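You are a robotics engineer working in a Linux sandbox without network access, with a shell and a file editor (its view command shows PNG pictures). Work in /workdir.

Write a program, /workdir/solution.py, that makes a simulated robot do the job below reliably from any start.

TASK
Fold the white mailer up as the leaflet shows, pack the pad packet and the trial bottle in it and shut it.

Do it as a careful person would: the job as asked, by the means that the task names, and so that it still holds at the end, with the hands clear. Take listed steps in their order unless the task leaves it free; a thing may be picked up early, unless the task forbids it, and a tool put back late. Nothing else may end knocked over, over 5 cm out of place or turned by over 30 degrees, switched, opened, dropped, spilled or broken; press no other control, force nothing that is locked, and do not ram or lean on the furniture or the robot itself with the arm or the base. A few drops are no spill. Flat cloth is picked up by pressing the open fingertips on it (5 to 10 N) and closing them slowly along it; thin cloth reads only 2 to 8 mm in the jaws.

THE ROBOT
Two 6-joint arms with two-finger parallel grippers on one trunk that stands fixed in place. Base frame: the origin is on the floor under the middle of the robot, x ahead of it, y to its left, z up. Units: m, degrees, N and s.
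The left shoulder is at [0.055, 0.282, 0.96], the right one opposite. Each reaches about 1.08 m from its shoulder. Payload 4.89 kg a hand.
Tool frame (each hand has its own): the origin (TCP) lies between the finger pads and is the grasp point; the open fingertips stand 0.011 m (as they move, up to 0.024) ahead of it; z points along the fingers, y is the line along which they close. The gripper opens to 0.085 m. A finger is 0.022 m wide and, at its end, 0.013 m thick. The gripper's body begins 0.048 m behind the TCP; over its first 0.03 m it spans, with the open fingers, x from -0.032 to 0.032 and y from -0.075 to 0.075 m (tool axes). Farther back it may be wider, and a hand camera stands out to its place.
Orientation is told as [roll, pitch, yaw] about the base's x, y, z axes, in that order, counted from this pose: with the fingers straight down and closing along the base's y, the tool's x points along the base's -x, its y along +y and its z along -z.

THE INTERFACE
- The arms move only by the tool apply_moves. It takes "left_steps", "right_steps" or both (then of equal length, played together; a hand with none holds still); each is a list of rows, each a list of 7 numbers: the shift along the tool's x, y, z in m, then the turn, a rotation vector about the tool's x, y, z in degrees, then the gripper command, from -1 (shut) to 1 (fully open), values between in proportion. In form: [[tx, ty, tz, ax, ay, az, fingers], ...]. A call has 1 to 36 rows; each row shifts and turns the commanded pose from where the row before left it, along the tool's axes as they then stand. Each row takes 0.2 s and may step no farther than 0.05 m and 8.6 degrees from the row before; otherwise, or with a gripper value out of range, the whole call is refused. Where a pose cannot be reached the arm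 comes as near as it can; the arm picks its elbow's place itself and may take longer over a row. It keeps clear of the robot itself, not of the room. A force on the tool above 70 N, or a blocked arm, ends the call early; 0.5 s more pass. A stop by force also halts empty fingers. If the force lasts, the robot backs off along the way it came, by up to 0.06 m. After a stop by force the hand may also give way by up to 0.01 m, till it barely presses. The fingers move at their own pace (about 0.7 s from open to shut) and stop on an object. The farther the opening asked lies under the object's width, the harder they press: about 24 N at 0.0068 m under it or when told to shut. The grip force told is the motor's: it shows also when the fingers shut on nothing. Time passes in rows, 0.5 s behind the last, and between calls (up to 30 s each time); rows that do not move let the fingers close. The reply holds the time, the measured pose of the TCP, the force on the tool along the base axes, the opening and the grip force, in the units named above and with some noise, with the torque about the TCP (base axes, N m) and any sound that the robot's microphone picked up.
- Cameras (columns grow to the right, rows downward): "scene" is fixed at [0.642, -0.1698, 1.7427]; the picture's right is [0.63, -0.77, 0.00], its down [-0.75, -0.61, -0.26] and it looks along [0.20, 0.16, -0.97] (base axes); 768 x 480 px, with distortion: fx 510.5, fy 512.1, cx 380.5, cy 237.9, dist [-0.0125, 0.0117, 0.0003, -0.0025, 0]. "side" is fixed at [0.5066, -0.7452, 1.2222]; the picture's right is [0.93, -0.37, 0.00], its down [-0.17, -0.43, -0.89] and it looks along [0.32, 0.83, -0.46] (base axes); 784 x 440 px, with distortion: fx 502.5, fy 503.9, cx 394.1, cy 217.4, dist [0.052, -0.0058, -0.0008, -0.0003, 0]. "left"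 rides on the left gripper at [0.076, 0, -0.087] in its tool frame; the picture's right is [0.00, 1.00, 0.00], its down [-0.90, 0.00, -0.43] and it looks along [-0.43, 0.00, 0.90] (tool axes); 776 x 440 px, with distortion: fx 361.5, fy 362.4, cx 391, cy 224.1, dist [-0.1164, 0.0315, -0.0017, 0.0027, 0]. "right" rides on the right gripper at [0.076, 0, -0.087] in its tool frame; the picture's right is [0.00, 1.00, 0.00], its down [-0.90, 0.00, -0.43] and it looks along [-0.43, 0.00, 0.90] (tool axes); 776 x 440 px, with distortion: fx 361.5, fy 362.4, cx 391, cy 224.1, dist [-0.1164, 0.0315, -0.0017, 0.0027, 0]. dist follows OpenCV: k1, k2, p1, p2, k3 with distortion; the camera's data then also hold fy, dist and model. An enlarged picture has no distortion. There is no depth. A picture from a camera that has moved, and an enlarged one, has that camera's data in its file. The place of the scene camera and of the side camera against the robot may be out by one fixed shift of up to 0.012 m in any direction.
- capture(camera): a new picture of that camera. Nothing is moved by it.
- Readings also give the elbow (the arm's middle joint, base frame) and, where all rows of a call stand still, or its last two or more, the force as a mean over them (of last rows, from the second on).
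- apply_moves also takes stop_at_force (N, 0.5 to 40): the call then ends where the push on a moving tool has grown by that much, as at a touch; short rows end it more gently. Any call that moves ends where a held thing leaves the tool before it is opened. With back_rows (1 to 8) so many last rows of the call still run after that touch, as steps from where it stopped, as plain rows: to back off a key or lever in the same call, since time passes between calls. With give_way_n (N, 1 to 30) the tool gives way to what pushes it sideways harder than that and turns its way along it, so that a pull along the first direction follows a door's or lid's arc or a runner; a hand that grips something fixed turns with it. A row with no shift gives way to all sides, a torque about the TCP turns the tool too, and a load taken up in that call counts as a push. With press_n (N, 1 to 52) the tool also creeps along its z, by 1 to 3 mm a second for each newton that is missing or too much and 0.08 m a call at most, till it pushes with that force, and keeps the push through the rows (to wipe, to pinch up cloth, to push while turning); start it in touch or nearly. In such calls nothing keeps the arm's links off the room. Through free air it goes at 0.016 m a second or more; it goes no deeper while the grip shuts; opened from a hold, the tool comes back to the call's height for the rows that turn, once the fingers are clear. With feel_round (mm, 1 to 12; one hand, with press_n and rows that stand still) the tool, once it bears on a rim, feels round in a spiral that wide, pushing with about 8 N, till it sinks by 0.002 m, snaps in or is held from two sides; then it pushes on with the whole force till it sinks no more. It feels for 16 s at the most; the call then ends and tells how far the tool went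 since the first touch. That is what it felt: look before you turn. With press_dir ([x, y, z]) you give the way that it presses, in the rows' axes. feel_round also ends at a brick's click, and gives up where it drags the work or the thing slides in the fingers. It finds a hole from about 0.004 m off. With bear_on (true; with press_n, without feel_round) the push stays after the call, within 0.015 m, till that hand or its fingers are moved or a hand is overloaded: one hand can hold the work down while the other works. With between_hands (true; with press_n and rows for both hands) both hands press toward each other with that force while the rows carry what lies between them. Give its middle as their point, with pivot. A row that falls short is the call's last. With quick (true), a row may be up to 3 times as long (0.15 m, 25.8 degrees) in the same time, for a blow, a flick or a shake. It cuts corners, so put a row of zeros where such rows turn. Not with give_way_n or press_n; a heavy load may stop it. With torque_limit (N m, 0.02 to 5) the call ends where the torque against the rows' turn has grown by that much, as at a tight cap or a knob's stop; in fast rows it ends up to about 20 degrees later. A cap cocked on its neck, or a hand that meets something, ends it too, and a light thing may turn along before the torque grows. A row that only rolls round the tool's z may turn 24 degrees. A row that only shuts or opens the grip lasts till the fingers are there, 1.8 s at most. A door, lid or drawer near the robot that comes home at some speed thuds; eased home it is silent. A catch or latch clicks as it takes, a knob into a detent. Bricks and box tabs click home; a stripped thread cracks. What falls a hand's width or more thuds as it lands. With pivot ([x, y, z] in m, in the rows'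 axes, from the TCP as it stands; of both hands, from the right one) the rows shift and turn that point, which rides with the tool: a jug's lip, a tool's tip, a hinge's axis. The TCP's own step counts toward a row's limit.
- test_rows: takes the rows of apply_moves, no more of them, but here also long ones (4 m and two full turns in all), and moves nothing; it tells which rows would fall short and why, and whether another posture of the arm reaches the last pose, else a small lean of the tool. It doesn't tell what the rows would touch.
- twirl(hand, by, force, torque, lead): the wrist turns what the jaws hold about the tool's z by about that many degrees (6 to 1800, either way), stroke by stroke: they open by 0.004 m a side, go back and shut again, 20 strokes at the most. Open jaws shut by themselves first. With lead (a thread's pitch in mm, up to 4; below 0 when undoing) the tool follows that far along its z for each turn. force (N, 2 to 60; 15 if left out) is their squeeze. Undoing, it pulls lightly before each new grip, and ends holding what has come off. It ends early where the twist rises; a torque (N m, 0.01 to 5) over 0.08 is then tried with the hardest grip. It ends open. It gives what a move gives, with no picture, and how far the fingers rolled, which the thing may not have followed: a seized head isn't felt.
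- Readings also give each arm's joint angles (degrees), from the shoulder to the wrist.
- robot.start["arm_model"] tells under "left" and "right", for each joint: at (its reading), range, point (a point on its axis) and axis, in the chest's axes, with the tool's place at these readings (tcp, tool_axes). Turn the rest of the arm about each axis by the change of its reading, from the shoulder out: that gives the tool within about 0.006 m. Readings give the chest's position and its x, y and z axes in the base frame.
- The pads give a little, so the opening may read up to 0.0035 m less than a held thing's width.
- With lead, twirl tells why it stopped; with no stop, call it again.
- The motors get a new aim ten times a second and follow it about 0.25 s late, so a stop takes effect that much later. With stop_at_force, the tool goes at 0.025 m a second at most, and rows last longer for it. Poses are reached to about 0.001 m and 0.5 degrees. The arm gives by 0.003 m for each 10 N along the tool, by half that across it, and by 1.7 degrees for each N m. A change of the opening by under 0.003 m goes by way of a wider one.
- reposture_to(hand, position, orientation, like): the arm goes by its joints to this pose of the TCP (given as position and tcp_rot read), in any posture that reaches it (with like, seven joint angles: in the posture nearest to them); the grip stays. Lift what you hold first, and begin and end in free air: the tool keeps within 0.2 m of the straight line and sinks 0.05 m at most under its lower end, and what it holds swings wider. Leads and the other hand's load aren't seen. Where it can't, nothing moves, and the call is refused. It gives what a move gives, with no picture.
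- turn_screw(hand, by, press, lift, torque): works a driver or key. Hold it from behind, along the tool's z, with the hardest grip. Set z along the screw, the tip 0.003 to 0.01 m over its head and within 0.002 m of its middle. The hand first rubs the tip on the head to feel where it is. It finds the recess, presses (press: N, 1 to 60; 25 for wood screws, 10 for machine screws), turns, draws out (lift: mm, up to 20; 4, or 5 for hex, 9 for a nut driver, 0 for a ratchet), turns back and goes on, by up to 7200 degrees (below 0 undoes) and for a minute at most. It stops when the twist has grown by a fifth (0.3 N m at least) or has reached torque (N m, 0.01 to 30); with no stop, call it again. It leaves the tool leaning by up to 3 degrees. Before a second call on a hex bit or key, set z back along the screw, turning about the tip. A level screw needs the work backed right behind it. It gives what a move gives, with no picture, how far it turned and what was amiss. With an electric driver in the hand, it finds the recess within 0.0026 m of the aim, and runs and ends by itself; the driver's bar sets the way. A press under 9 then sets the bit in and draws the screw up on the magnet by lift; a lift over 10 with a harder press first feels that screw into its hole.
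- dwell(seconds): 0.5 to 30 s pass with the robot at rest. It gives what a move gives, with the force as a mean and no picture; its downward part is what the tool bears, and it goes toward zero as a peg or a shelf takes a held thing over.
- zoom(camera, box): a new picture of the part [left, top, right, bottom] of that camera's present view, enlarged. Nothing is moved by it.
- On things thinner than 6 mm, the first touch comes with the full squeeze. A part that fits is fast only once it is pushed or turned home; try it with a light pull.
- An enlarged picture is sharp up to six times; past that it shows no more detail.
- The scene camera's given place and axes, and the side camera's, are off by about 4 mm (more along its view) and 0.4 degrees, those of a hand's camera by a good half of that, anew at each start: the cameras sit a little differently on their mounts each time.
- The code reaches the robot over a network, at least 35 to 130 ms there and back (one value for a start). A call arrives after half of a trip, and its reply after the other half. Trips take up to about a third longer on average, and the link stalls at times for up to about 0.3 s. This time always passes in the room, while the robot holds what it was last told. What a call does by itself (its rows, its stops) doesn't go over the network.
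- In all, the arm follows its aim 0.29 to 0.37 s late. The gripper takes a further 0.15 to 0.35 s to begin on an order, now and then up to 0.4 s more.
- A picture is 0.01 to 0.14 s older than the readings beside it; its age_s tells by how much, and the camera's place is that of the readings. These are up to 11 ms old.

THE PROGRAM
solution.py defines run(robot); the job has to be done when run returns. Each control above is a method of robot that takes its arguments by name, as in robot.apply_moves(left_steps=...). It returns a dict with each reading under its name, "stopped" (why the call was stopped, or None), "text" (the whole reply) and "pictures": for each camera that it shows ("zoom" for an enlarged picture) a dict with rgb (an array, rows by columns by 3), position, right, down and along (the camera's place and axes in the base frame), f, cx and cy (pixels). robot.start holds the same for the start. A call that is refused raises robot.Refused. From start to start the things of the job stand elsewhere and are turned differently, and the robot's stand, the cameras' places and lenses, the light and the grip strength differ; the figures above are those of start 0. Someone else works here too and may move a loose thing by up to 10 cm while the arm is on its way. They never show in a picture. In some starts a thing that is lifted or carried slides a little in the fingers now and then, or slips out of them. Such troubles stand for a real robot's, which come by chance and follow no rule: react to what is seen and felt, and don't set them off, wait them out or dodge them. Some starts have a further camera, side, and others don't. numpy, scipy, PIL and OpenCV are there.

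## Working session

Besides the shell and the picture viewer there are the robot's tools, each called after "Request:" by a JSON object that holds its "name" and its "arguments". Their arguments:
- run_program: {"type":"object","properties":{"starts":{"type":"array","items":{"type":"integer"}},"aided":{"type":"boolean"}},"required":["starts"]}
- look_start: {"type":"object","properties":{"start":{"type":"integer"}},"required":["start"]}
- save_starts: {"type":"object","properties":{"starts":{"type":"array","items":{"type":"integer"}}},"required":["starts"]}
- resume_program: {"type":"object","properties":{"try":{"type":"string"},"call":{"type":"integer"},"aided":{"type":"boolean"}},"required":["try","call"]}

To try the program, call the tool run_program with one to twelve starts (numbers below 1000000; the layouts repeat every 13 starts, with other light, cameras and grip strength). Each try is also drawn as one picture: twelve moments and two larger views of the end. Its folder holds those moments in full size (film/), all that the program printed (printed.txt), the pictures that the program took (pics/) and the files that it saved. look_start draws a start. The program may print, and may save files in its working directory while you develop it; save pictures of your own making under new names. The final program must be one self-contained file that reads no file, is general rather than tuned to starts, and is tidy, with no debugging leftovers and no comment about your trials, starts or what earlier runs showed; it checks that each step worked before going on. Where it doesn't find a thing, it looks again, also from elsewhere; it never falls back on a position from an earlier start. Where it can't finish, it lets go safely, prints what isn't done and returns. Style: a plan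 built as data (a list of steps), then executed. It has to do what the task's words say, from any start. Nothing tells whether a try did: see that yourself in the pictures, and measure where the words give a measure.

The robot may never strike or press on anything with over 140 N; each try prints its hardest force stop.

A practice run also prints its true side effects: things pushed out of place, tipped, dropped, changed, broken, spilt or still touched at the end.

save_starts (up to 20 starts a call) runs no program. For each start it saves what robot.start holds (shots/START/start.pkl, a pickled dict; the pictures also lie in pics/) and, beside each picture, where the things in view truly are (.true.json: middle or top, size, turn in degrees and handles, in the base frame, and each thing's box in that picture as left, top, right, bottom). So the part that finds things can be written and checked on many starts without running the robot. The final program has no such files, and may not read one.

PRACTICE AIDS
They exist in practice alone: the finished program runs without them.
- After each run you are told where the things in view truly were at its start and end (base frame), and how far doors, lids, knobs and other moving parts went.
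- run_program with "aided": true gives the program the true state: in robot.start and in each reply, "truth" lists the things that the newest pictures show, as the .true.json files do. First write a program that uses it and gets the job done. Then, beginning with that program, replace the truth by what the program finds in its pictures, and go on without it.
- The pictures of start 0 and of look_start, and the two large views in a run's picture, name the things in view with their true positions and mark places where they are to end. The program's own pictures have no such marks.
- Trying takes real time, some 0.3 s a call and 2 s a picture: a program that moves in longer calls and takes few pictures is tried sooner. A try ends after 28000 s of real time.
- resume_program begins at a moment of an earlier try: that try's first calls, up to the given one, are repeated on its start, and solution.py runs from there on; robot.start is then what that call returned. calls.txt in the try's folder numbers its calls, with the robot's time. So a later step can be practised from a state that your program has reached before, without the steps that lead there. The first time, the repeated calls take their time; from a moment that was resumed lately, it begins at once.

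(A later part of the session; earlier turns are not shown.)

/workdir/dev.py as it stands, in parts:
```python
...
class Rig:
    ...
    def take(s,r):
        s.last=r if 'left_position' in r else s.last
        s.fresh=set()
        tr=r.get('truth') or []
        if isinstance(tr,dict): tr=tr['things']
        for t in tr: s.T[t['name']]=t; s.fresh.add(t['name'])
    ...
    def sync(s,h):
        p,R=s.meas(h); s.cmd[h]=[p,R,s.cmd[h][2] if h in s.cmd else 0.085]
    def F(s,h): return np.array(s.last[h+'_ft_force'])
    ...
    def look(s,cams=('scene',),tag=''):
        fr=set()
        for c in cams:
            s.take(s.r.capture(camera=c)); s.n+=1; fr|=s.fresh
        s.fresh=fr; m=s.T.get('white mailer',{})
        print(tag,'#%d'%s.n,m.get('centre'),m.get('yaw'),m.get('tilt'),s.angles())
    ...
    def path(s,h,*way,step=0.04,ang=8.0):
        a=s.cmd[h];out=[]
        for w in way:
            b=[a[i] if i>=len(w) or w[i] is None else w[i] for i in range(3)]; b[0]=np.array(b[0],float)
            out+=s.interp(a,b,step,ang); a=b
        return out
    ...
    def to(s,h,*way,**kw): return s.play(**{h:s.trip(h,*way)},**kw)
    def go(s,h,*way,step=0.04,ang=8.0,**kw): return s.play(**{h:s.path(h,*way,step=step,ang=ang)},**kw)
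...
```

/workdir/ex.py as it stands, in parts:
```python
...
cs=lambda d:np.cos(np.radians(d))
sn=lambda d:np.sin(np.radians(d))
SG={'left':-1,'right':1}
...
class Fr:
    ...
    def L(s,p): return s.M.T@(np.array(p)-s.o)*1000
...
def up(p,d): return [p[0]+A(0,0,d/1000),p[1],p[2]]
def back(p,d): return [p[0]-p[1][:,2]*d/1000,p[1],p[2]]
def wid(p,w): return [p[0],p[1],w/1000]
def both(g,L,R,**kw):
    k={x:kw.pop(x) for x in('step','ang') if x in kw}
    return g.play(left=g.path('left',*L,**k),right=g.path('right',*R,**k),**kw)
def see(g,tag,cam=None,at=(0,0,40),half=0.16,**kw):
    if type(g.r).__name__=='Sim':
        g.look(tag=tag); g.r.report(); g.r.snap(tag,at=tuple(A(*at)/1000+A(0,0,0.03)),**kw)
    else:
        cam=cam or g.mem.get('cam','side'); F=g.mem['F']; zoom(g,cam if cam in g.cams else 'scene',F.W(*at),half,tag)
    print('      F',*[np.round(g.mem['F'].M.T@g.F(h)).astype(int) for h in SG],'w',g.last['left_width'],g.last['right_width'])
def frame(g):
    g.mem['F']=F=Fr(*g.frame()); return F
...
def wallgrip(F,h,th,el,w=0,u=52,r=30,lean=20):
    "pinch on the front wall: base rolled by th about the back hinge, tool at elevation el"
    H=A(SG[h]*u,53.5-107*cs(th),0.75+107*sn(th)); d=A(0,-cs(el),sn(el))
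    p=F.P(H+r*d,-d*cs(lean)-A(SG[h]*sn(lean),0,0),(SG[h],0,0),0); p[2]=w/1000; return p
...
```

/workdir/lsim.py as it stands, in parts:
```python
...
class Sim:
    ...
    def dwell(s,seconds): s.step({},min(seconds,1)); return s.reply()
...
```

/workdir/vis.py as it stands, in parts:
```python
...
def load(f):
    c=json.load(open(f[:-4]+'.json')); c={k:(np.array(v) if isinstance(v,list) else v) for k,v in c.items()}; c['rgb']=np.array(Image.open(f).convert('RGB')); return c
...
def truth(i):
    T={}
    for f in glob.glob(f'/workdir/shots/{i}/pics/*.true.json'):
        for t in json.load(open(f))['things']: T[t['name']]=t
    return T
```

View /workdir/tmp/m.png

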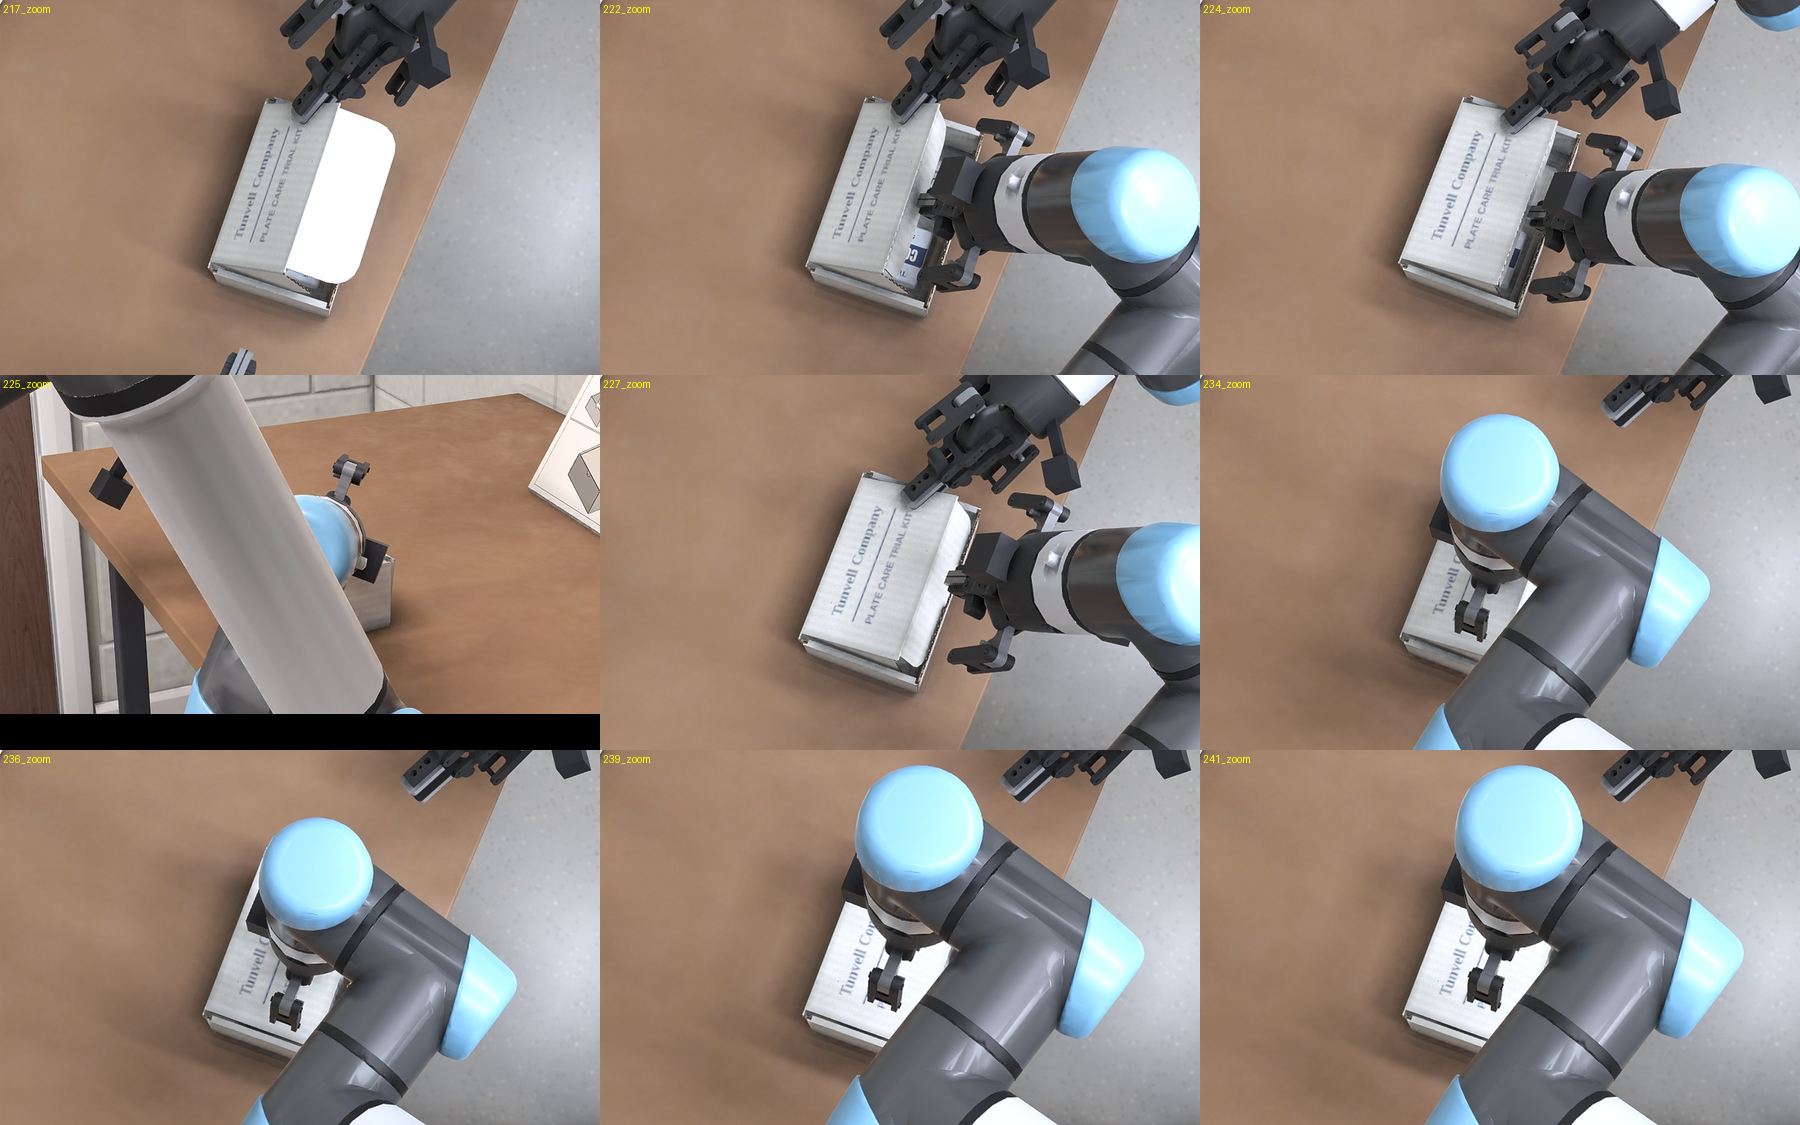

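```bash
cd /workdir && cat > solution.py <<'E'
import sys; sys.path.insert(0,'/workdir')
from ex import *
def run(robot):
    g=Rig(robot); g.mem['tray']=0; g.look(['scene']); F=frame(g)
    for h in SG: print(h,F.L(g.cmd[h][0]),g.cmd[h][2])
    p=wallgrip(F,'left',0,90,30,u=48)
    g.to('left',back(p,70)); g.go('left',p,step=0.02); g.go('left',wid(p,0))
    P=lambda v,u=20:F.P((u,v,50),(-cs(40),-sn(40),-0.5),(0,0,1))
    g.to('right',up(P(110,200),60),P(110,60),P(80))
    for v in(70,67,65,63,61,59,57,75):
        g.go('right',P(v),step=0.003); g.r.dwell(seconds=0.5); g.take(g.r.dwell(seconds=0.5)); f=[np.round(F.M.T@g.F(h),1) for h in SG]
        g.look(['scene','left']); print(v,f,g.T['white mailer back wall']['now'],g.T['white mailer front wall']['now'],'white mailer back wall' in g.fresh)
    g.r.dwell(seconds=10); g.look(['scene','left']); print(g.T['white mailer back wall']['now'])
E
```

```text
(no output)
```

Request:
{"name": "resume_program", "arguments": {"try": "035_start4", "call": 121, "aided": true}}

```text
start 4: the program crashed; ended at 256 s after 4 calls; force stops 0; side effects: mailer front is still touched; mailer left roll is still touched; picture: runs/040_start4/film.png
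truly, at the start (base frame, m): white mailer middle [0.749, 0.106, 0.741], turned -92.0 degrees; pad packet middle [0.916, 0.352, 0.749], turned -1.0 degrees; white mailer inside top [0.753, 0.106, 0.742], turned -92.0 degrees; trial bottle middle [0.661, -0.228, 0.75], turned -73.0 degrees; white mailer right front ear middle [0.662, 0.002, 0.741], turned to -0.0 degrees (shut 90.0, open 0.0); white mailer right inner wall middle [0.743, -0.08, 0.741], turned to 0.0 degrees (shut 90.0, open 0.0); white mailer right wall top middle [0.744, -0.046, 0.741], turned to 0.0 degrees (shut 90.0, open 0.0); white mailer right outer wall middle [0.745, -0.012, 0.741], turned to -0.0 degrees (shut 90.0, open 0.0); white mailer front wall middle [0.664, 0.109, 0.741], turned to 0.0 degrees (shut 90.0, open 0.0); white mailer right back ear middle [0.829, -0.003, 0.741], turned to 0.0 degrees (shut 90.0, open 0.0)
truly, at the end (base frame, m): white mailer middle [0.716, 0.116, 0.743], turned -87.0 degrees; pad packet middle [0.916, 0.352, 0.749], turned -1.0 degrees; white mailer inside top [0.72, 0.116, 0.744], turned -87.0 degrees; trial bottle middle [0.661, -0.228, 0.75], turned -73.0 degrees; white mailer left wall top middle [0.711, 0.2, 0.806], turned to 88.5 degrees (shut 90.0, open 0.0); white mailer left inner wall middle [0.712, 0.197, 0.775], turned to 90.8 degrees (shut 90.0, open 0.0); white mailer front wall middle [0.663, 0.114, 0.773], turned to 91.2 degrees (shut 90.0, open 0.0); white mailer left outer wall middle [0.712, 0.202, 0.774], turned to 89.5 degrees (shut 90.0, open 0.0); white mailer left back ear middle [0.745, 0.201, 0.775], turned to 89.4 degrees (shut 90.0, open 0.0); white mailer back wall middle [0.772, 0.119, 0.776], turned to 84.1 degrees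 (shut 90.0, open 0.0); white mailer left lid wing middle [0.774, 0.221, 0.86], turned to 1.1 degrees (shut 90.0, open 0.0); white mailer lid middle [0.779, 0.12, 0.86], turned to 0.4 degrees (shut 90.0, open 0.0); white mailer right front ear middle [0.69, 0.031, 0.773], turned to 89.5 degrees (shut 90.0, open 0.0); white mailer right inner wall middle [0.719, 0.035, 0.776], turned to 91.0 degrees (shut 90.0, open 0.0); white mailer right wall top middle [0.719, 0.033, 0.808], turned to 89.1 degrees (shut 90.0, open 0.0); white mailer right outer wall middle [0.719, 0.03, 0.776], turned to 89.6 degrees (shut 90.0, open 0.0)
truly, parts that move: white mailer right front ear turns from 90 (shut) to 0 (open) degrees: -0 at the start, -0 to 89.5 on the way, 89.5 at the end; white mailer right inner wall turns from 90 (shut) to 0 (open) degrees: 0 at the start, 0 to 91 on the way, 91 at the end; white mailer right wall top turns from 90 (shut) to 0 (open) degrees: 0 at the start, 0 to 89.2 on the way, 89.1 at the end; white mailer right outer wall turns from 90 (shut) to 0 (open) degrees: -0 at the start, -0 to 89.6 on the way, 89.6 at the end; white mailer front wall turns from 90 (shut) to 0 (open) degrees: 0 at the start, 0 to 91.2 on the way, 91.2 at the end; white mailer right back ear turns from 90 (shut) to 0 (open) degrees: 0 at the start, 0 to 0 on the way, 0 at the end; white mailer left lid wing turns from 90 (shut) to 0 (open) degrees: 1.1 at the start, 1.1 to 1.1 on the way, 1.1 at the end; white mailer left wall top turns from 90 (shut) to 0 (open) degrees: 87.6 at the start, 87.6 to 88.5 on the way, 88.5 at the end
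 #119 [0.712, 0.115, 0.741] -88.0 0 LBe=89 Liw=92 Llidwg=1 Low=90 Lwt=88 lid=1 RFe=90 Riw=91 Row=90 Rwt=89
left [-202.72036426  -49.4478455   203.50633017] 0.03
right [ 233.38011985 -116.38279501  200.21678076] 0.0
Traceback (most recent call last):
  File "solution.py", line 9, in run
    g.to('right',up(P(110,200),60),P(110,60),P(80))
    ~~~~^^^^^^^^^^^^^^^^^^^^^^^^^^^^^^^^^^^^^^^^^^^
  File "/workdir/dev.py", line 112, in to
    def to(s,h,*way,**kw): return s.play(**{h:s.trip(h,*way)},**kw)
                                              ~~~~~~^^^^^^^^
  File "/workdir/dev.py", line 105, in trip
    qb=k.solve(b[0],b[1]); n=max(1,int(np.ceil(np.linalg.norm(b[0]-a[0])/step)))
  File "/workdir/dev.py", line 145, in solve
    raise RuntimeError('no ik %s %s'%(p,np.round(q)))
RuntimeError: no ik [ 0.84340636 -0.09713585  0.86083007] [ -4. 112.   2. -66.  37.  31.]
```

```bash
cd /workdir && grep -n dwell runs/039_start4/calls.txt | tail -4; cat > solution.py <<'E'
import sys; sys.path.insert(0,'/workdir')
from ex import *
def run(robot):
    g=Rig(robot); g.mem['tray']=0
    for h in SG: g.sync(h); g.cmd[h][2]=0
    g.look(['scene','left']); F=frame(g)
    P=lambda h,v,z=52:F.P((0,SG[h]*v,z),(-SG[h]*0.5,0,-1),(0,SG[h],0))
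    g.to('left',up(P('left',80),70),P('left',80)); g.to('right',up(g.cmd['right'],80),up(P('right',85),70),P('right',85))
    g.go('left',P('left',65.5),step=0.004)
    for v in(72,70,68,66,64,62,75):
        g.go('right',P('right',v),step=0.003); g.r.dwell(seconds=0.5); g.take(g.r.dwell(seconds=0.5)); f=[np.round(F.M.T@g.F(h),1) for h in SG]
        g.look(['right']); print(v,f,g.T['white mailer back wall']['now'],g.T['white mailer front wall']['now'],'white mailer back wall' in g.fresh)
    both(g,[P('left',80),back(P('left',80),200)],[P('right',80),back(P('right',80),200)])
    g.r.dwell(seconds=10); g.look(['scene','right']); print(g.T['white mailer back wall']['now']); see(g,'end')
E
```

```text
168:168 334.9 s dwell
179:179 352.1 s dwell
188:188 368.2 s dwell
199:199 391.9 s dwell
```

Request:
{"name": "resume_program", "arguments": {"try": "039_start4", "call": 199, "aided": true}}

```text
start 4: the program ran to its end; ended at 443 s after 38 calls; force stops 0; side effects: none; picture: runs/041_start4/film.png
truly, at the start (base frame, m): white mailer middle [0.749, 0.106, 0.741], turned -92.0 degrees; pad packet middle [0.916, 0.352, 0.749], turned -1.0 degrees; white mailer inside top [0.753, 0.106, 0.742], turned -92.0 degrees; trial bottle middle [0.661, -0.228, 0.75], turned -73.0 degrees; white mailer right front ear middle [0.662, 0.002, 0.741], turned to -0.0 degrees (shut 90.0, open 0.0); white mailer right inner wall middle [0.743, -0.08, 0.741], turned to 0.0 degrees (shut 90.0, open 0.0); white mailer right wall top middle [0.744, -0.046, 0.741], turned to 0.0 degrees (shut 90.0, open 0.0); white mailer right outer wall middle [0.745, -0.012, 0.741], turned to -0.0 degrees (shut 90.0, open 0.0); white mailer front wall middle [0.664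, 0.109, 0.741], turned to 0.0 degrees (shut 90.0, open 0.0); white mailer right back ear middle [0.829, -0.003, 0.741], turned to 0.0 degrees (shut 90.0, open 0.0)
truly, at the end (base frame, m): white mailer middle [0.708, 0.12, 0.741], turned -87.0 degrees; pad packet middle [0.709, 0.157, 0.751], turned 3.0 degrees; white mailer left wall top middle [0.703, 0.203, 0.805], turned to 86.8 degrees (shut 90.0, open 0.0); white mailer right wall top middle [0.713, 0.036, 0.805], turned to 88.7 degrees (shut 90.0, open 0.0); white mailer left front ear middle [0.673, 0.201, 0.772], turned to 89.5 degrees (shut 90.0, open 0.0); white mailer lid middle [0.709, 0.12, 0.804], turned to 90.3 degrees (shut 90.0, open 0.0); white mailer right back ear middle [0.743, 0.038, 0.771], turned to 89.5 degrees (shut 90.0, open 0.0); white mailer left lid wing middle [0.704, 0.197, 0.78], turned to 89.1 degrees (shut 90.0, open 0.0); white mailer right lid wing middle [0.712, 0.048, 0.781], turned to 103.2 degrees (shut 90.0, open 0.0); white mailer left inner wall middle [0.704, 0.2, 0.774], turned to 92.5 degrees (shut 90.0, open 0.0); white mailer right inner wall middle [0.713, 0.039, 0.774], turned to 90.7 degrees (shut 90.0, open 0.0); white mailer left outer wall middle [0.703, 0.206, 0.773], turned to 89.6 degrees (shut 90.0, open 0.0); white mailer right outer wall middle [0.713, 0.034, 0.773], turned to 89.6 degrees (shut 90.0, open 0.0); white mailer tuck flap middle [0.657, 0.117, 0.775], turned to 89.3 degrees (shut 90.0, open 0.0); white mailer back wall middle [0.761, 0.123, 0.773], turned to 90.5 degrees (shut 90.0, open 0.0); white mailer front wall middle [0.654, 0.117, 0.773], turned to 89.0 degrees (shut 90.0, open 0.0)
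truly, parts that move: white mailer right front ear turns from 90 (shut) to 0 (open) degrees: -0 at the start, -0 to 89.5 on the way, 89.5 at the end; white mailer right inner wall turns from 90 (shut) to 0 (open) degrees: 0 at the start, 0 to 91 on the way, 90.7 at the end; white mailer right wall top turns from 90 (shut) to 0 (open) degrees: 0 at the start, 0 to 89.2 on the way, 88.7 at the end; white mailer right outer wall turns from 90 (shut) to 0 (open) degrees: -0 at the start, -0 to 89.6 on the way, 89.6 at the end; white mailer front wall turns from 90 (shut) to 0 (open) degrees: 0 at the start, 0 to 89.6 on the way, 89 at the end; white mailer right back ear turns from 90 (shut) to 0 (open) degrees: 0 at the start, 0 to 89.5 on the way, 89.5 at the end; white mailer left lid wing turns from 90 (shut) to 0 (open) degrees: 1.1 at the start, 1 to 111.6 on the way, 89.1 at the end; white mailer right lid wing turns from 90 (shut) to 0 (open) degrees: 0.2 at the start, 0.2 to 172 on the way, 103.2 at the end
 #184 [0.707, 0.12, 0.741] -86.0 0 Bw=84 Fw=89 Liw=92 Llidwg=89 Low=90 Lwt=87 lid=97 RBe=89 RFe=90 Riw=91 Rlidwg=103 Row=90 Rwt=89 tuck=82
 #189 [0.708, 0.12, 0.741] -87.0 0 Bw=84 Fw=89 LFe=90 Liw=92 Llidwg=89 Low=90 Lwt=87 lid=97 RBe=89 RFe=90 Riw=91 Rlidwg=103 Rwt=89 tuck=82
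72 [array([-0.1, -0.8,  0.4]), array([ 0.5, -0.1, -0.3])] 84.3 88.9 True
 #191 [0.708, 0.12, 0.741] -87.0 0 Bw=84 Fw=89 LFe=90 Liw=92 Llidwg=89 Low=90 Lwt=87 lid=97 RBe=89 RFe=90 Riw=91 Rlidwg=103 Rwt=89 tuck=82
70 [array([ 0.6, -0.3, -0.5]), array([-0.2,  0.4, -0.1])] 84.3 88.9 True
 #193 [0.708, 0.12, 0.741] -87.0 0 Bw=85 Fw=89 LBe=89 LFe=90 Liw=92 Llidwg=89 Low=90 Lwt=87 lid=96 RBe=89 Riw=91 Rlidwg=103 Rwt=89 tuck=83
68 [array([ 0.4, -1.8,  0.4]), array([-0.1,  2.1,  1.1])] 85.2 88.9 True
 #195 [0.708, 0.12, 0.741] -87.0 0 Bw=87 Fw=89 LFe=90 Liw=92 Llidwg=89 Low=90 Lwt=87 lid=94 RBe=90 Riw=91 Rlidwg=103 Row=90 Rwt=89 tuck=85
66 [array([-0.7, -1.5, -0.2]), array([1.8, 2.2, 0.4])] 86.9 88.9 True
 #197 [0.708, 0.12, 0.741] -86.0 0 Bw=89 Fw=89 LFe=90 Liw=92 Llidwg=89 Low=90 Lwt=87 lid=92 RBe=90 Riw=91 Rlidwg=103 Row=90 Rwt=89 tuck=88
64 [array([-0.6, -2.9,  0.1]), array([1.4, 1.7, 1.8])] 89.4 88.9 True
 #199 [0.707, 0.12, 0.741] -86.0 0 Bw=90 Fw=89 LFe=90 Liw=92 Llidwg=89 Low=90 Lwt=87 lid=90 RBe=90 Riw=91 Rlidwg=103 Row=90 Rwt=89 tuck=89
62 [array([-0.8, -3.4,  0.4]), array([-0.8,  4.1,  0.5])] 90.5 89.0 True
 #201 [0.708, 0.12, 0.741] -87.0 0 Bw=90 Fw=89 LFe=90 Liw=92 Llidwg=89 Low=90 Lwt=87 lid=90 RBe=90 RFe=90 Riw=91 Rlidwg=103 Rwt=89 tuck=89
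75 [array([-0.2,  0.4,  0.4]), array([0.2, 0.3, 0.2])] 90.5 89.0 True
 #204 [0.708, 0.12, 0.741] -87.0 0 Bw=90 Fw=89 LFe=90 Liw=92 Llidwg=89 Low=90 Lwt=87 lid=90 RBe=90 Riw=91 Rlidwg=103 Row=90 Rwt=89 tuck=89
90.5
end z#205 [0.708, 0.12, 0.741] -87.0 0 Bw=90 Fw=89 LFe=90 Liw=92 Llidwg=89 Low=90 Lwt=87 lid=90 RBe=90 Riw=91 Rlidwg=103 Row=90 Rwt=89 tuck=89
      F [1 0 0] [0 0 0] w 0.0002 0.0
```

```bash
cd /workdir
cat vis.py
```

```text
import numpy as np, cv2, json, pickle, glob
from PIL import Image
def load(f):
    c=json.load(open(f[:-4]+'.json')); c={k:(np.array(v) if isinstance(v,list) else v) for k,v in c.items()}; c['rgb']=np.array(Image.open(f).convert('RGB')); return c
def project(c,P):
    d=P-c['position']; z=d@c['along']; z=np.where(z>1e-3,z,np.nan)
    x=d@c['right']/z; y=d@c['down']/z
    if 'dist' in c:
        k1,k2,p1,p2,k3=c['dist']; r=x*x+y*y; s=1+r*(k1+r*(k2+r*k3))
        x,y=x*s+2*p1*x*y+p2*(r+2*x*x),y*s+p1*(r+2*y*y)+2*p2*x*y
    return np.stack([c['cx']+c['f']*x,c['cy']+c.get('fy',c['f'])*y],-1)
def rect(c,o,eu,ev,w,h,res):
    U,V=np.meshgrid((np.arange(w)-(w-1)/2)*res,((h-1)/2-np.arange(h))*res)
    q=np.nan_to_num(project(c,o+U[...,None]*eu+V[...,None]*ev),nan=-9).astype(np.float32)
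    return cv2.remap(c['rgb'],q[...,0],q[...,1],cv2.INTER_LINEAR)
def truth(i):
    T={}
    for f in glob.glob(f'/workdir/shots/{i}/pics/*.true.json'):
        for t in json.load(open(f))['things']: T[t['name']]=t
    return T
```

Request:
{"name": "save_starts", "arguments": {"starts": [13,14,15,16,17,18,19,20,21,22,23,24,25,26,27,28,29,30,31,32]}}

```text
shots/13: start.pkl, pics/000_scene.true.json, pics/000_right.true.json, pics/000_left.true.json, pics/000_side.true.json
shots/14: start.pkl, pics/000_scene.true.json, pics/000_right.true.json, pics/000_left.true.json, pics/000_side.true.json
shots/15: start.pkl, pics/000_scene.true.json, pics/000_right.true.json, pics/000_left.true.json, pics/000_side.true.json
shots/16: start.pkl, pics/000_scene.true.json, pics/000_right.true.json, pics/000_left.true.json, pics/000_side.true.json
shots/17: start.pkl, pics/000_scene.true.json, pics/000_right.true.json, pics/000_left.true.json, pics/000_side.true.json
shots/18: start.pkl, pics/000_scene.true.json, pics/000_right.true.json, pics/000_left.true.json, pics/000_side.true.json
shots/19: start.pkl, pics/000_scene.true.json, pics/000_right.true.json, pics/000_left.true.json, pics/000_side.true.json
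shots/20: start.pkl, pics/000_scene.true.json, pics/000_right.true.json, pics/000_left.true.json, pics/000_side.true.json
shots/21: start.pkl, pics/000_scene.true.json, pics/000_right.true.json, pics/000_left.true.json, pics/000_side.true.json
shots/22: start.pkl, pics/000_scene.true.json, pics/000_right.true.json, pics/000_left.true.json, pics/000_side.true.json
shots/23: start.pkl, pics/000_scene.true.json, pics/000_right.true.json, pics/000_left.true.json, pics/000_side.true.json
shots/24: start.pkl, pics/000_scene.true.json, pics/000_right.true.json, pics/000_left.true.json, pics/000_side.true.json
shots/25: start.pkl, pics/000_scene.true.json, pics/000_right.true.json, pics/000_left.true.json, pics/000_side.true.json
shots/26: start.pkl, pics/000_scene.true.json, pics/000_right.true.json, pics/000_left.true.json, pics/000_side.true.json
shots/27: start.pkl, pics/000_scene.true.json, pics/000_right.true.json, pics/000_left.true.json, pics/000_side.true.json
shots/28: start.pkl, pics/000_scene.true.json, pics/000_right.true.json, pics/000_left.true.json, pics/000_side.true.json
shots/29: start.pkl, pics/000_scene.true.json, pics/000_right.true.json, pics/000_left.true.json, pics/000_side.true.json
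shots/30: start.pkl, pics/000_scene.true.json, pics/000_right.true.json, pics/000_left.true.json, pics/000_side.true.json
shots/31: start.pkl, pics/000_scene.true.json, pics/000_right.true.json, pics/000_left.true.json, pics/000_side.true.json
shots/32: start.pkl, pics/000_scene.true.json, pics/000_right.true.json, pics/000_left.true.json, pics/000_side.true.json
```

```bash
cd /workdir && python3 - <<'E'
from vis import *
ims=[]
for i in range(33):
    T=truth(i); m=T.get('white mailer',{})
    st=pickle.load(open(f'shots/{i}/start.pkl','rb'))
    print(i,m.get('centre'),m.get('yaw'),m.get('size'),[ (T[n]['centre'],T[n]['yaw'],T[n]['size']) for n in('pad packet','trial bottle') if n in T],st['chest position'],list(st['pictures']))
    if i<26:
        im=Image.open(f'shots/{i}/pics/000_scene.png').convert('RGB'); ims.append(im.resize((400,250)))
W=Image.new('RGB',(2000,250*6))
for i,m in enumerate(ims): W.paste(m,((i%13)%5*400,((i%13)//5+3*(i//13))*250))
W.save('tmp/m.png')
E
```

```text
0 [0.729, -0.036, 0.741] -55.0 [0.171, 0.107, 0.002] [([0.857, 0.331, 0.749], 96.0, [0.08, 0.055, 0.019]), ([0.777, -0.314, 0.75], 146.0, [0.095, 0.046, 0.02])] [-0.0001, -0.0001, 0.96] ['scene', 'right', 'left', 'side']
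1 [0.768, -0.103, 0.741] -130.0 [0.171, 0.107, 0.002] [([0.708, 0.136, 0.749], 163.0, [0.08, 0.055, 0.019]), ([0.752, -0.415, 0.75], -88.0, [0.095, 0.046, 0.02])] [0.0002, -0.0, 0.9599] ['scene', 'right', 'left', 'side']
2 [0.828, -0.017, 0.741] 51.0 [0.171, 0.107, 0.002] [([0.726, 0.37, 0.749], -160.0, [0.08, 0.055, 0.019]), ([0.856, -0.351, 0.75], 33.0, [0.095, 0.046, 0.02])] [-0.0, -0.0002, 0.9601] ['scene', 'right', 'left', 'side']
3 [0.757, -0.059, 0.741] -69.0 [0.171, 0.107, 0.002] [([0.81, 0.25, 0.749], -168.0, [0.08, 0.055, 0.019]), ([0.771, -0.324, 0.75], -167.0, [0.095, 0.046, 0.02])] [-0.0001, 0.0, 0.9601] ['scene', 'right', 'left', 'side']
4 [0.749, 0.106, 0.741] -92.0 [0.171, 0.107, 0.002] [([0.916, 0.352, 0.749], -1.0, [0.08, 0.055, 0.019]), ([0.661, -0.228, 0.75], -73.0, [0.095, 0.046, 0.02])] [0.0, -0.0001, 0.9599] ['scene', 'right', 'left', 'side']
5 [0.802, -0.09, 0.741] 42.0 [0.171, 0.107, 0.002] [([0.775, 0.238, 0.749], -36.0, [0.08, 0.055, 0.019]), ([0.985, -0.239, 0.75], -35.0, [0.095, 0.046, 0.02])] [0.0001, 0.0001, 0.9601] ['scene', 'right', 'left', 'side']
6 [0.787, 0.079, 0.741] -67.0 [0.171, 0.107, 0.002] [([0.725, 0.424, 0.749], 166.0, [0.08, 0.055, 0.019]), ([0.794, -0.194, 0.75], -30.0, [0.095, 0.046, 0.02])] [-0.0001, -0.0001, 0.9601] ['scene', 'right', 'left', 'side']
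7 [0.73, -0.014, 0.741] -75.0 [0.171, 0.107, 0.002] [([0.825, 0.251, 0.749], -54.0, [0.08, 0.055, 0.019]), ([0.737, -0.279, 0.75], 171.0, [0.095, 0.046, 0.02])] [0.0003, -0.0, 0.9601] ['scene', 'right', 'left', 'side']
8 [0.748, -0.065, 0.741] -50.0 [0.171, 0.107, 0.002] [([0.857, 0.282, 0.749], 23.0, [0.08, 0.055, 0.019]), ([0.779, -0.39, 0.75], -33.0, [0.095, 0.046, 0.02])] [-0.0001, 0.0, 0.9601] ['scene', 'right', 'left', 'side']
9 [0.786, -0.057, 0.741] -117.0 [0.171, 0.107, 0.002] [([0.783, 0.223, 0.749], -80.0, [0.08, 0.055, 0.019]), ([0.825, -0.472, 0.75], 46.0, [0.095, 0.046, 0.02])] [-0.0, 0.0001, 0.96] ['scene', 'right', 'left', 'side']
10 [0.854, -0.095, 0.741] 80.0 [0.171, 0.107, 0.002] [([0.965, 0.397, 0.749], 86.0, [0.08, 0.055, 0.019]), ([0.8, -0.43, 0.75], 179.0, [0.095, 0.046, 0.02])] [-0.0, -0.0001, 0.9601] ['scene', 'right', 'left', 'side']
11 [0.741, 0.019, 0.741] -62.0 [0.171, 0.107, 0.002] [([0.691, 0.314, 0.749], 68.0, [0.08, 0.055, 0.019]), ([0.739, -0.337, 0.75], -176.0, [0.095, 0.046, 0.02])] [0.0001, 0.0001, 0.9601] ['scene', 'right', 'left', 'side']
12 [0.801, -0.044, 0.741] -2.0 [0.171, 0.107, 0.002] [([0.707, 0.445, 0.749], 67.0, [0.08, 0.055, 0.019]), ([0.753, -0.217, 0.75], -82.0, [0.095, 0.046, 0.02])] [-0.0001, -0.0, 0.9601] ['scene', 'right', 'left', 'side']
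13 [0.729, -0.036, 0.741] -55.0 [0.171, 0.107, 0.002] [([0.858, 0.331, 0.749], 96.0, [0.08, 0.055, 0.019]), ([0.777, -0.315, 0.75], 146.0, [0.095, 0.046, 0.02])] [0.0001, 0.0001, 0.9599] ['scene', 'right', 'left', 'side']
14 [0.768, -0.103, 0.741] -130.0 [0.171, 0.107, 0.002] [([0.708, 0.136, 0.749], 163.0, [0.08, 0.055, 0.019]), ([0.752, -0.415, 0.75], -88.0, [0.095, 0.046, 0.02])] [-0.0001, 0.0001, 0.96] ['scene', 'right', 'left', 'side']
15 [0.828, -0.017, 0.741] 51.0 [0.171, 0.107, 0.002] [([0.726, 0.37, 0.749], -160.0, [0.08, 0.055, 0.019]), ([0.857, -0.351, 0.75], 33.0, [0.095, 0.046, 0.02])] [0.0001, -0.0002, 0.96] ['scene', 'right', 'left', 'side']
16 [0.757, -0.059, 0.741] -69.0 [0.171, 0.107, 0.002] [([0.81, 0.25, 0.749], -168.0, [0.08, 0.055, 0.019]), ([0.771, -0.323, 0.75], -167.0, [0.095, 0.046, 0.02])] [-0.0001, -0.0001, 0.9601] ['scene', 'right', 'left', 'side']
17 [0.749, 0.106, 0.741] -92.0 [0.171, 0.107, 0.002] [([0.916, 0.352, 0.749], -1.0, [0.08, 0.055, 0.019]), ([0.661, -0.228, 0.75], -73.0, [0.095, 0.046, 0.02])] [0.0, 0.0001, 0.96] ['scene', 'right', 'left', 'side']
18 [0.802, -0.09, 0.741] 42.0 [0.171, 0.107, 0.002] [([0.775, 0.238, 0.749], -36.0, [0.08, 0.055, 0.019]), ([0.985, -0.239, 0.75], -35.0, [0.095, 0.046, 0.02])] [0.0001, -0.0001, 0.9601] ['scene', 'right', 'left', 'side']
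19 [0.787, 0.079, 0.741] -67.0 [0.171, 0.107, 0.002] [([0.725, 0.424, 0.749], 166.0, [0.08, 0.055, 0.019]), ([0.794, -0.194, 0.75], -30.0, [0.095, 0.046, 0.02])] [0.0001, -0.0001, 0.96] ['scene', 'right', 'left', 'side']
20 [0.73, -0.014, 0.741] -75.0 [0.171, 0.107, 0.002] [([0.825, 0.251, 0.749], -54.0, [0.08, 0.055, 0.019]), ([0.737, -0.279, 0.75], 171.0, [0.095, 0.046, 0.02])] [-0.0001, -0.0001, 0.9601] ['scene', 'right', 'left', 'side']
21 [0.748, -0.064, 0.741] -50.0 [0.171, 0.107, 0.002] [([0.856, 0.282, 0.749], 23.0, [0.08, 0.055, 0.019]), ([0.78, -0.389, 0.75], -33.0, [0.095, 0.046, 0.02])] [0.0001, -0.0, 0.96] ['scene', 'right', 'left', 'side']
22 [0.786, -0.057, 0.741] -117.0 [0.171, 0.107, 0.002] [([0.783, 0.223, 0.749], -80.0, [0.08, 0.055, 0.019]), ([0.825, -0.473, 0.75], 46.0, [0.095, 0.046, 0.02])] [-0.0002, -0.0, 0.96] ['scene', 'right', 'left', 'side']
23 [0.854, -0.094, 0.741] 80.0 [0.171, 0.107, 0.002] [([0.965, 0.397, 0.749], 87.0, [0.08, 0.055, 0.019]), ([0.8, -0.43, 0.75], 179.0, [0.095, 0.046, 0.02])] [-0.0001, -0.0001, 0.96] ['scene', 'right', 'left', 'side']
24 [0.741, 0.019, 0.741] -62.0 [0.171, 0.107, 0.002] [([0.691, 0.314, 0.749], 68.0, [0.08, 0.055, 0.019]), ([0.739, -0.337, 0.75], -176.0, [0.095, 0.046, 0.02])] [0.0001, -0.0001, 0.96] ['scene', 'right', 'left', 'side']
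25 [0.801, -0.044, 0.741] -2.0 [0.171, 0.107, 0.002] [([0.707, 0.445, 0.749], 67.0, [0.08, 0.055, 0.019]), ([0.753, -0.217, 0.75], -82.0, [0.095, 0.046, 0.02])] [-0.0, -0.0001, 0.96] ['scene', 'right', 'left', 'side']
26 [0.729, -0.036, 0.741] -55.0 [0.171, 0.107, 0.002] [([0.858, 0.331, 0.749], 96.0, [0.08, 0.055, 0.019]), ([0.777, -0.315, 0.75], 146.0, [0.095, 0.046, 0.02])] [0.0001, 0.0001, 0.9599] ['scene', 'right', 'left', 'side']
27 [0.768, -0.103, 0.741] -130.0 [0.171, 0.107, 0.002] [([0.708, 0.136, 0.749], 163.0, [0.08, 0.055, 0.019]), ([0.752, -0.415, 0.75], -88.0, [0.095, 0.046, 0.02])] [-0.0001, -0.0001, 0.96] ['scene', 'right', 'left', 'side']
28 [0.828, -0.017, 0.741] 51.0 [0.171, 0.107, 0.002] [([0.726, 0.37, 0.749], -160.0, [0.08, 0.055, 0.019]), ([0.856, -0.351, 0.75], 33.0, [0.095, 0.046, 0.02])] [-0.0001, 0.0, 0.96] ['scene', 'right', 'left', 'side']
29 [0.757, -0.059, 0.741] -69.0 [0.171, 0.107, 0.002] [([0.81, 0.25, 0.749], -168.0, [0.08, 0.055, 0.019]), ([0.771, -0.324, 0.75], -167.0, [0.095, 0.046, 0.02])] [0.0, 0.0, 0.9599] ['scene', 'right', 'left', 'side']
30 [0.749, 0.106, 0.741] -92.0 [0.171, 0.107, 0.002] [([0.916, 0.352, 0.749], -1.0, [0.08, 0.055, 0.019]), ([0.661, -0.228, 0.75], -73.0, [0.095, 0.046, 0.02])] [-0.0001, -0.0001, 0.96] ['scene', 'right', 'left', 'side']
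31 [0.802, -0.09, 0.741] 42.0 [0.171, 0.107, 0.002] [([0.775, 0.238, 0.749], -36.0, [0.08, 0.055, 0.019]), ([0.985, -0.239, 0.75], -35.0, [0.095, 0.046, 0.02])] [-0.0002, -0.0002, 0.9601] ['scene', 'right', 'left', 'side']
32 [0.787, 0.079, 0.741] -67.0 [0.171, 0.107, 0.002] [([0.725, 0.424, 0.749], 166.0, [0.08, 0.055, 0.019]), ([0.794, -0.194, 0.75], -30.0, [0.095, 0.046, 0.02])] [0.0001, 0.0, 0.96] ['scene', 'right', 'left', 'side']
```

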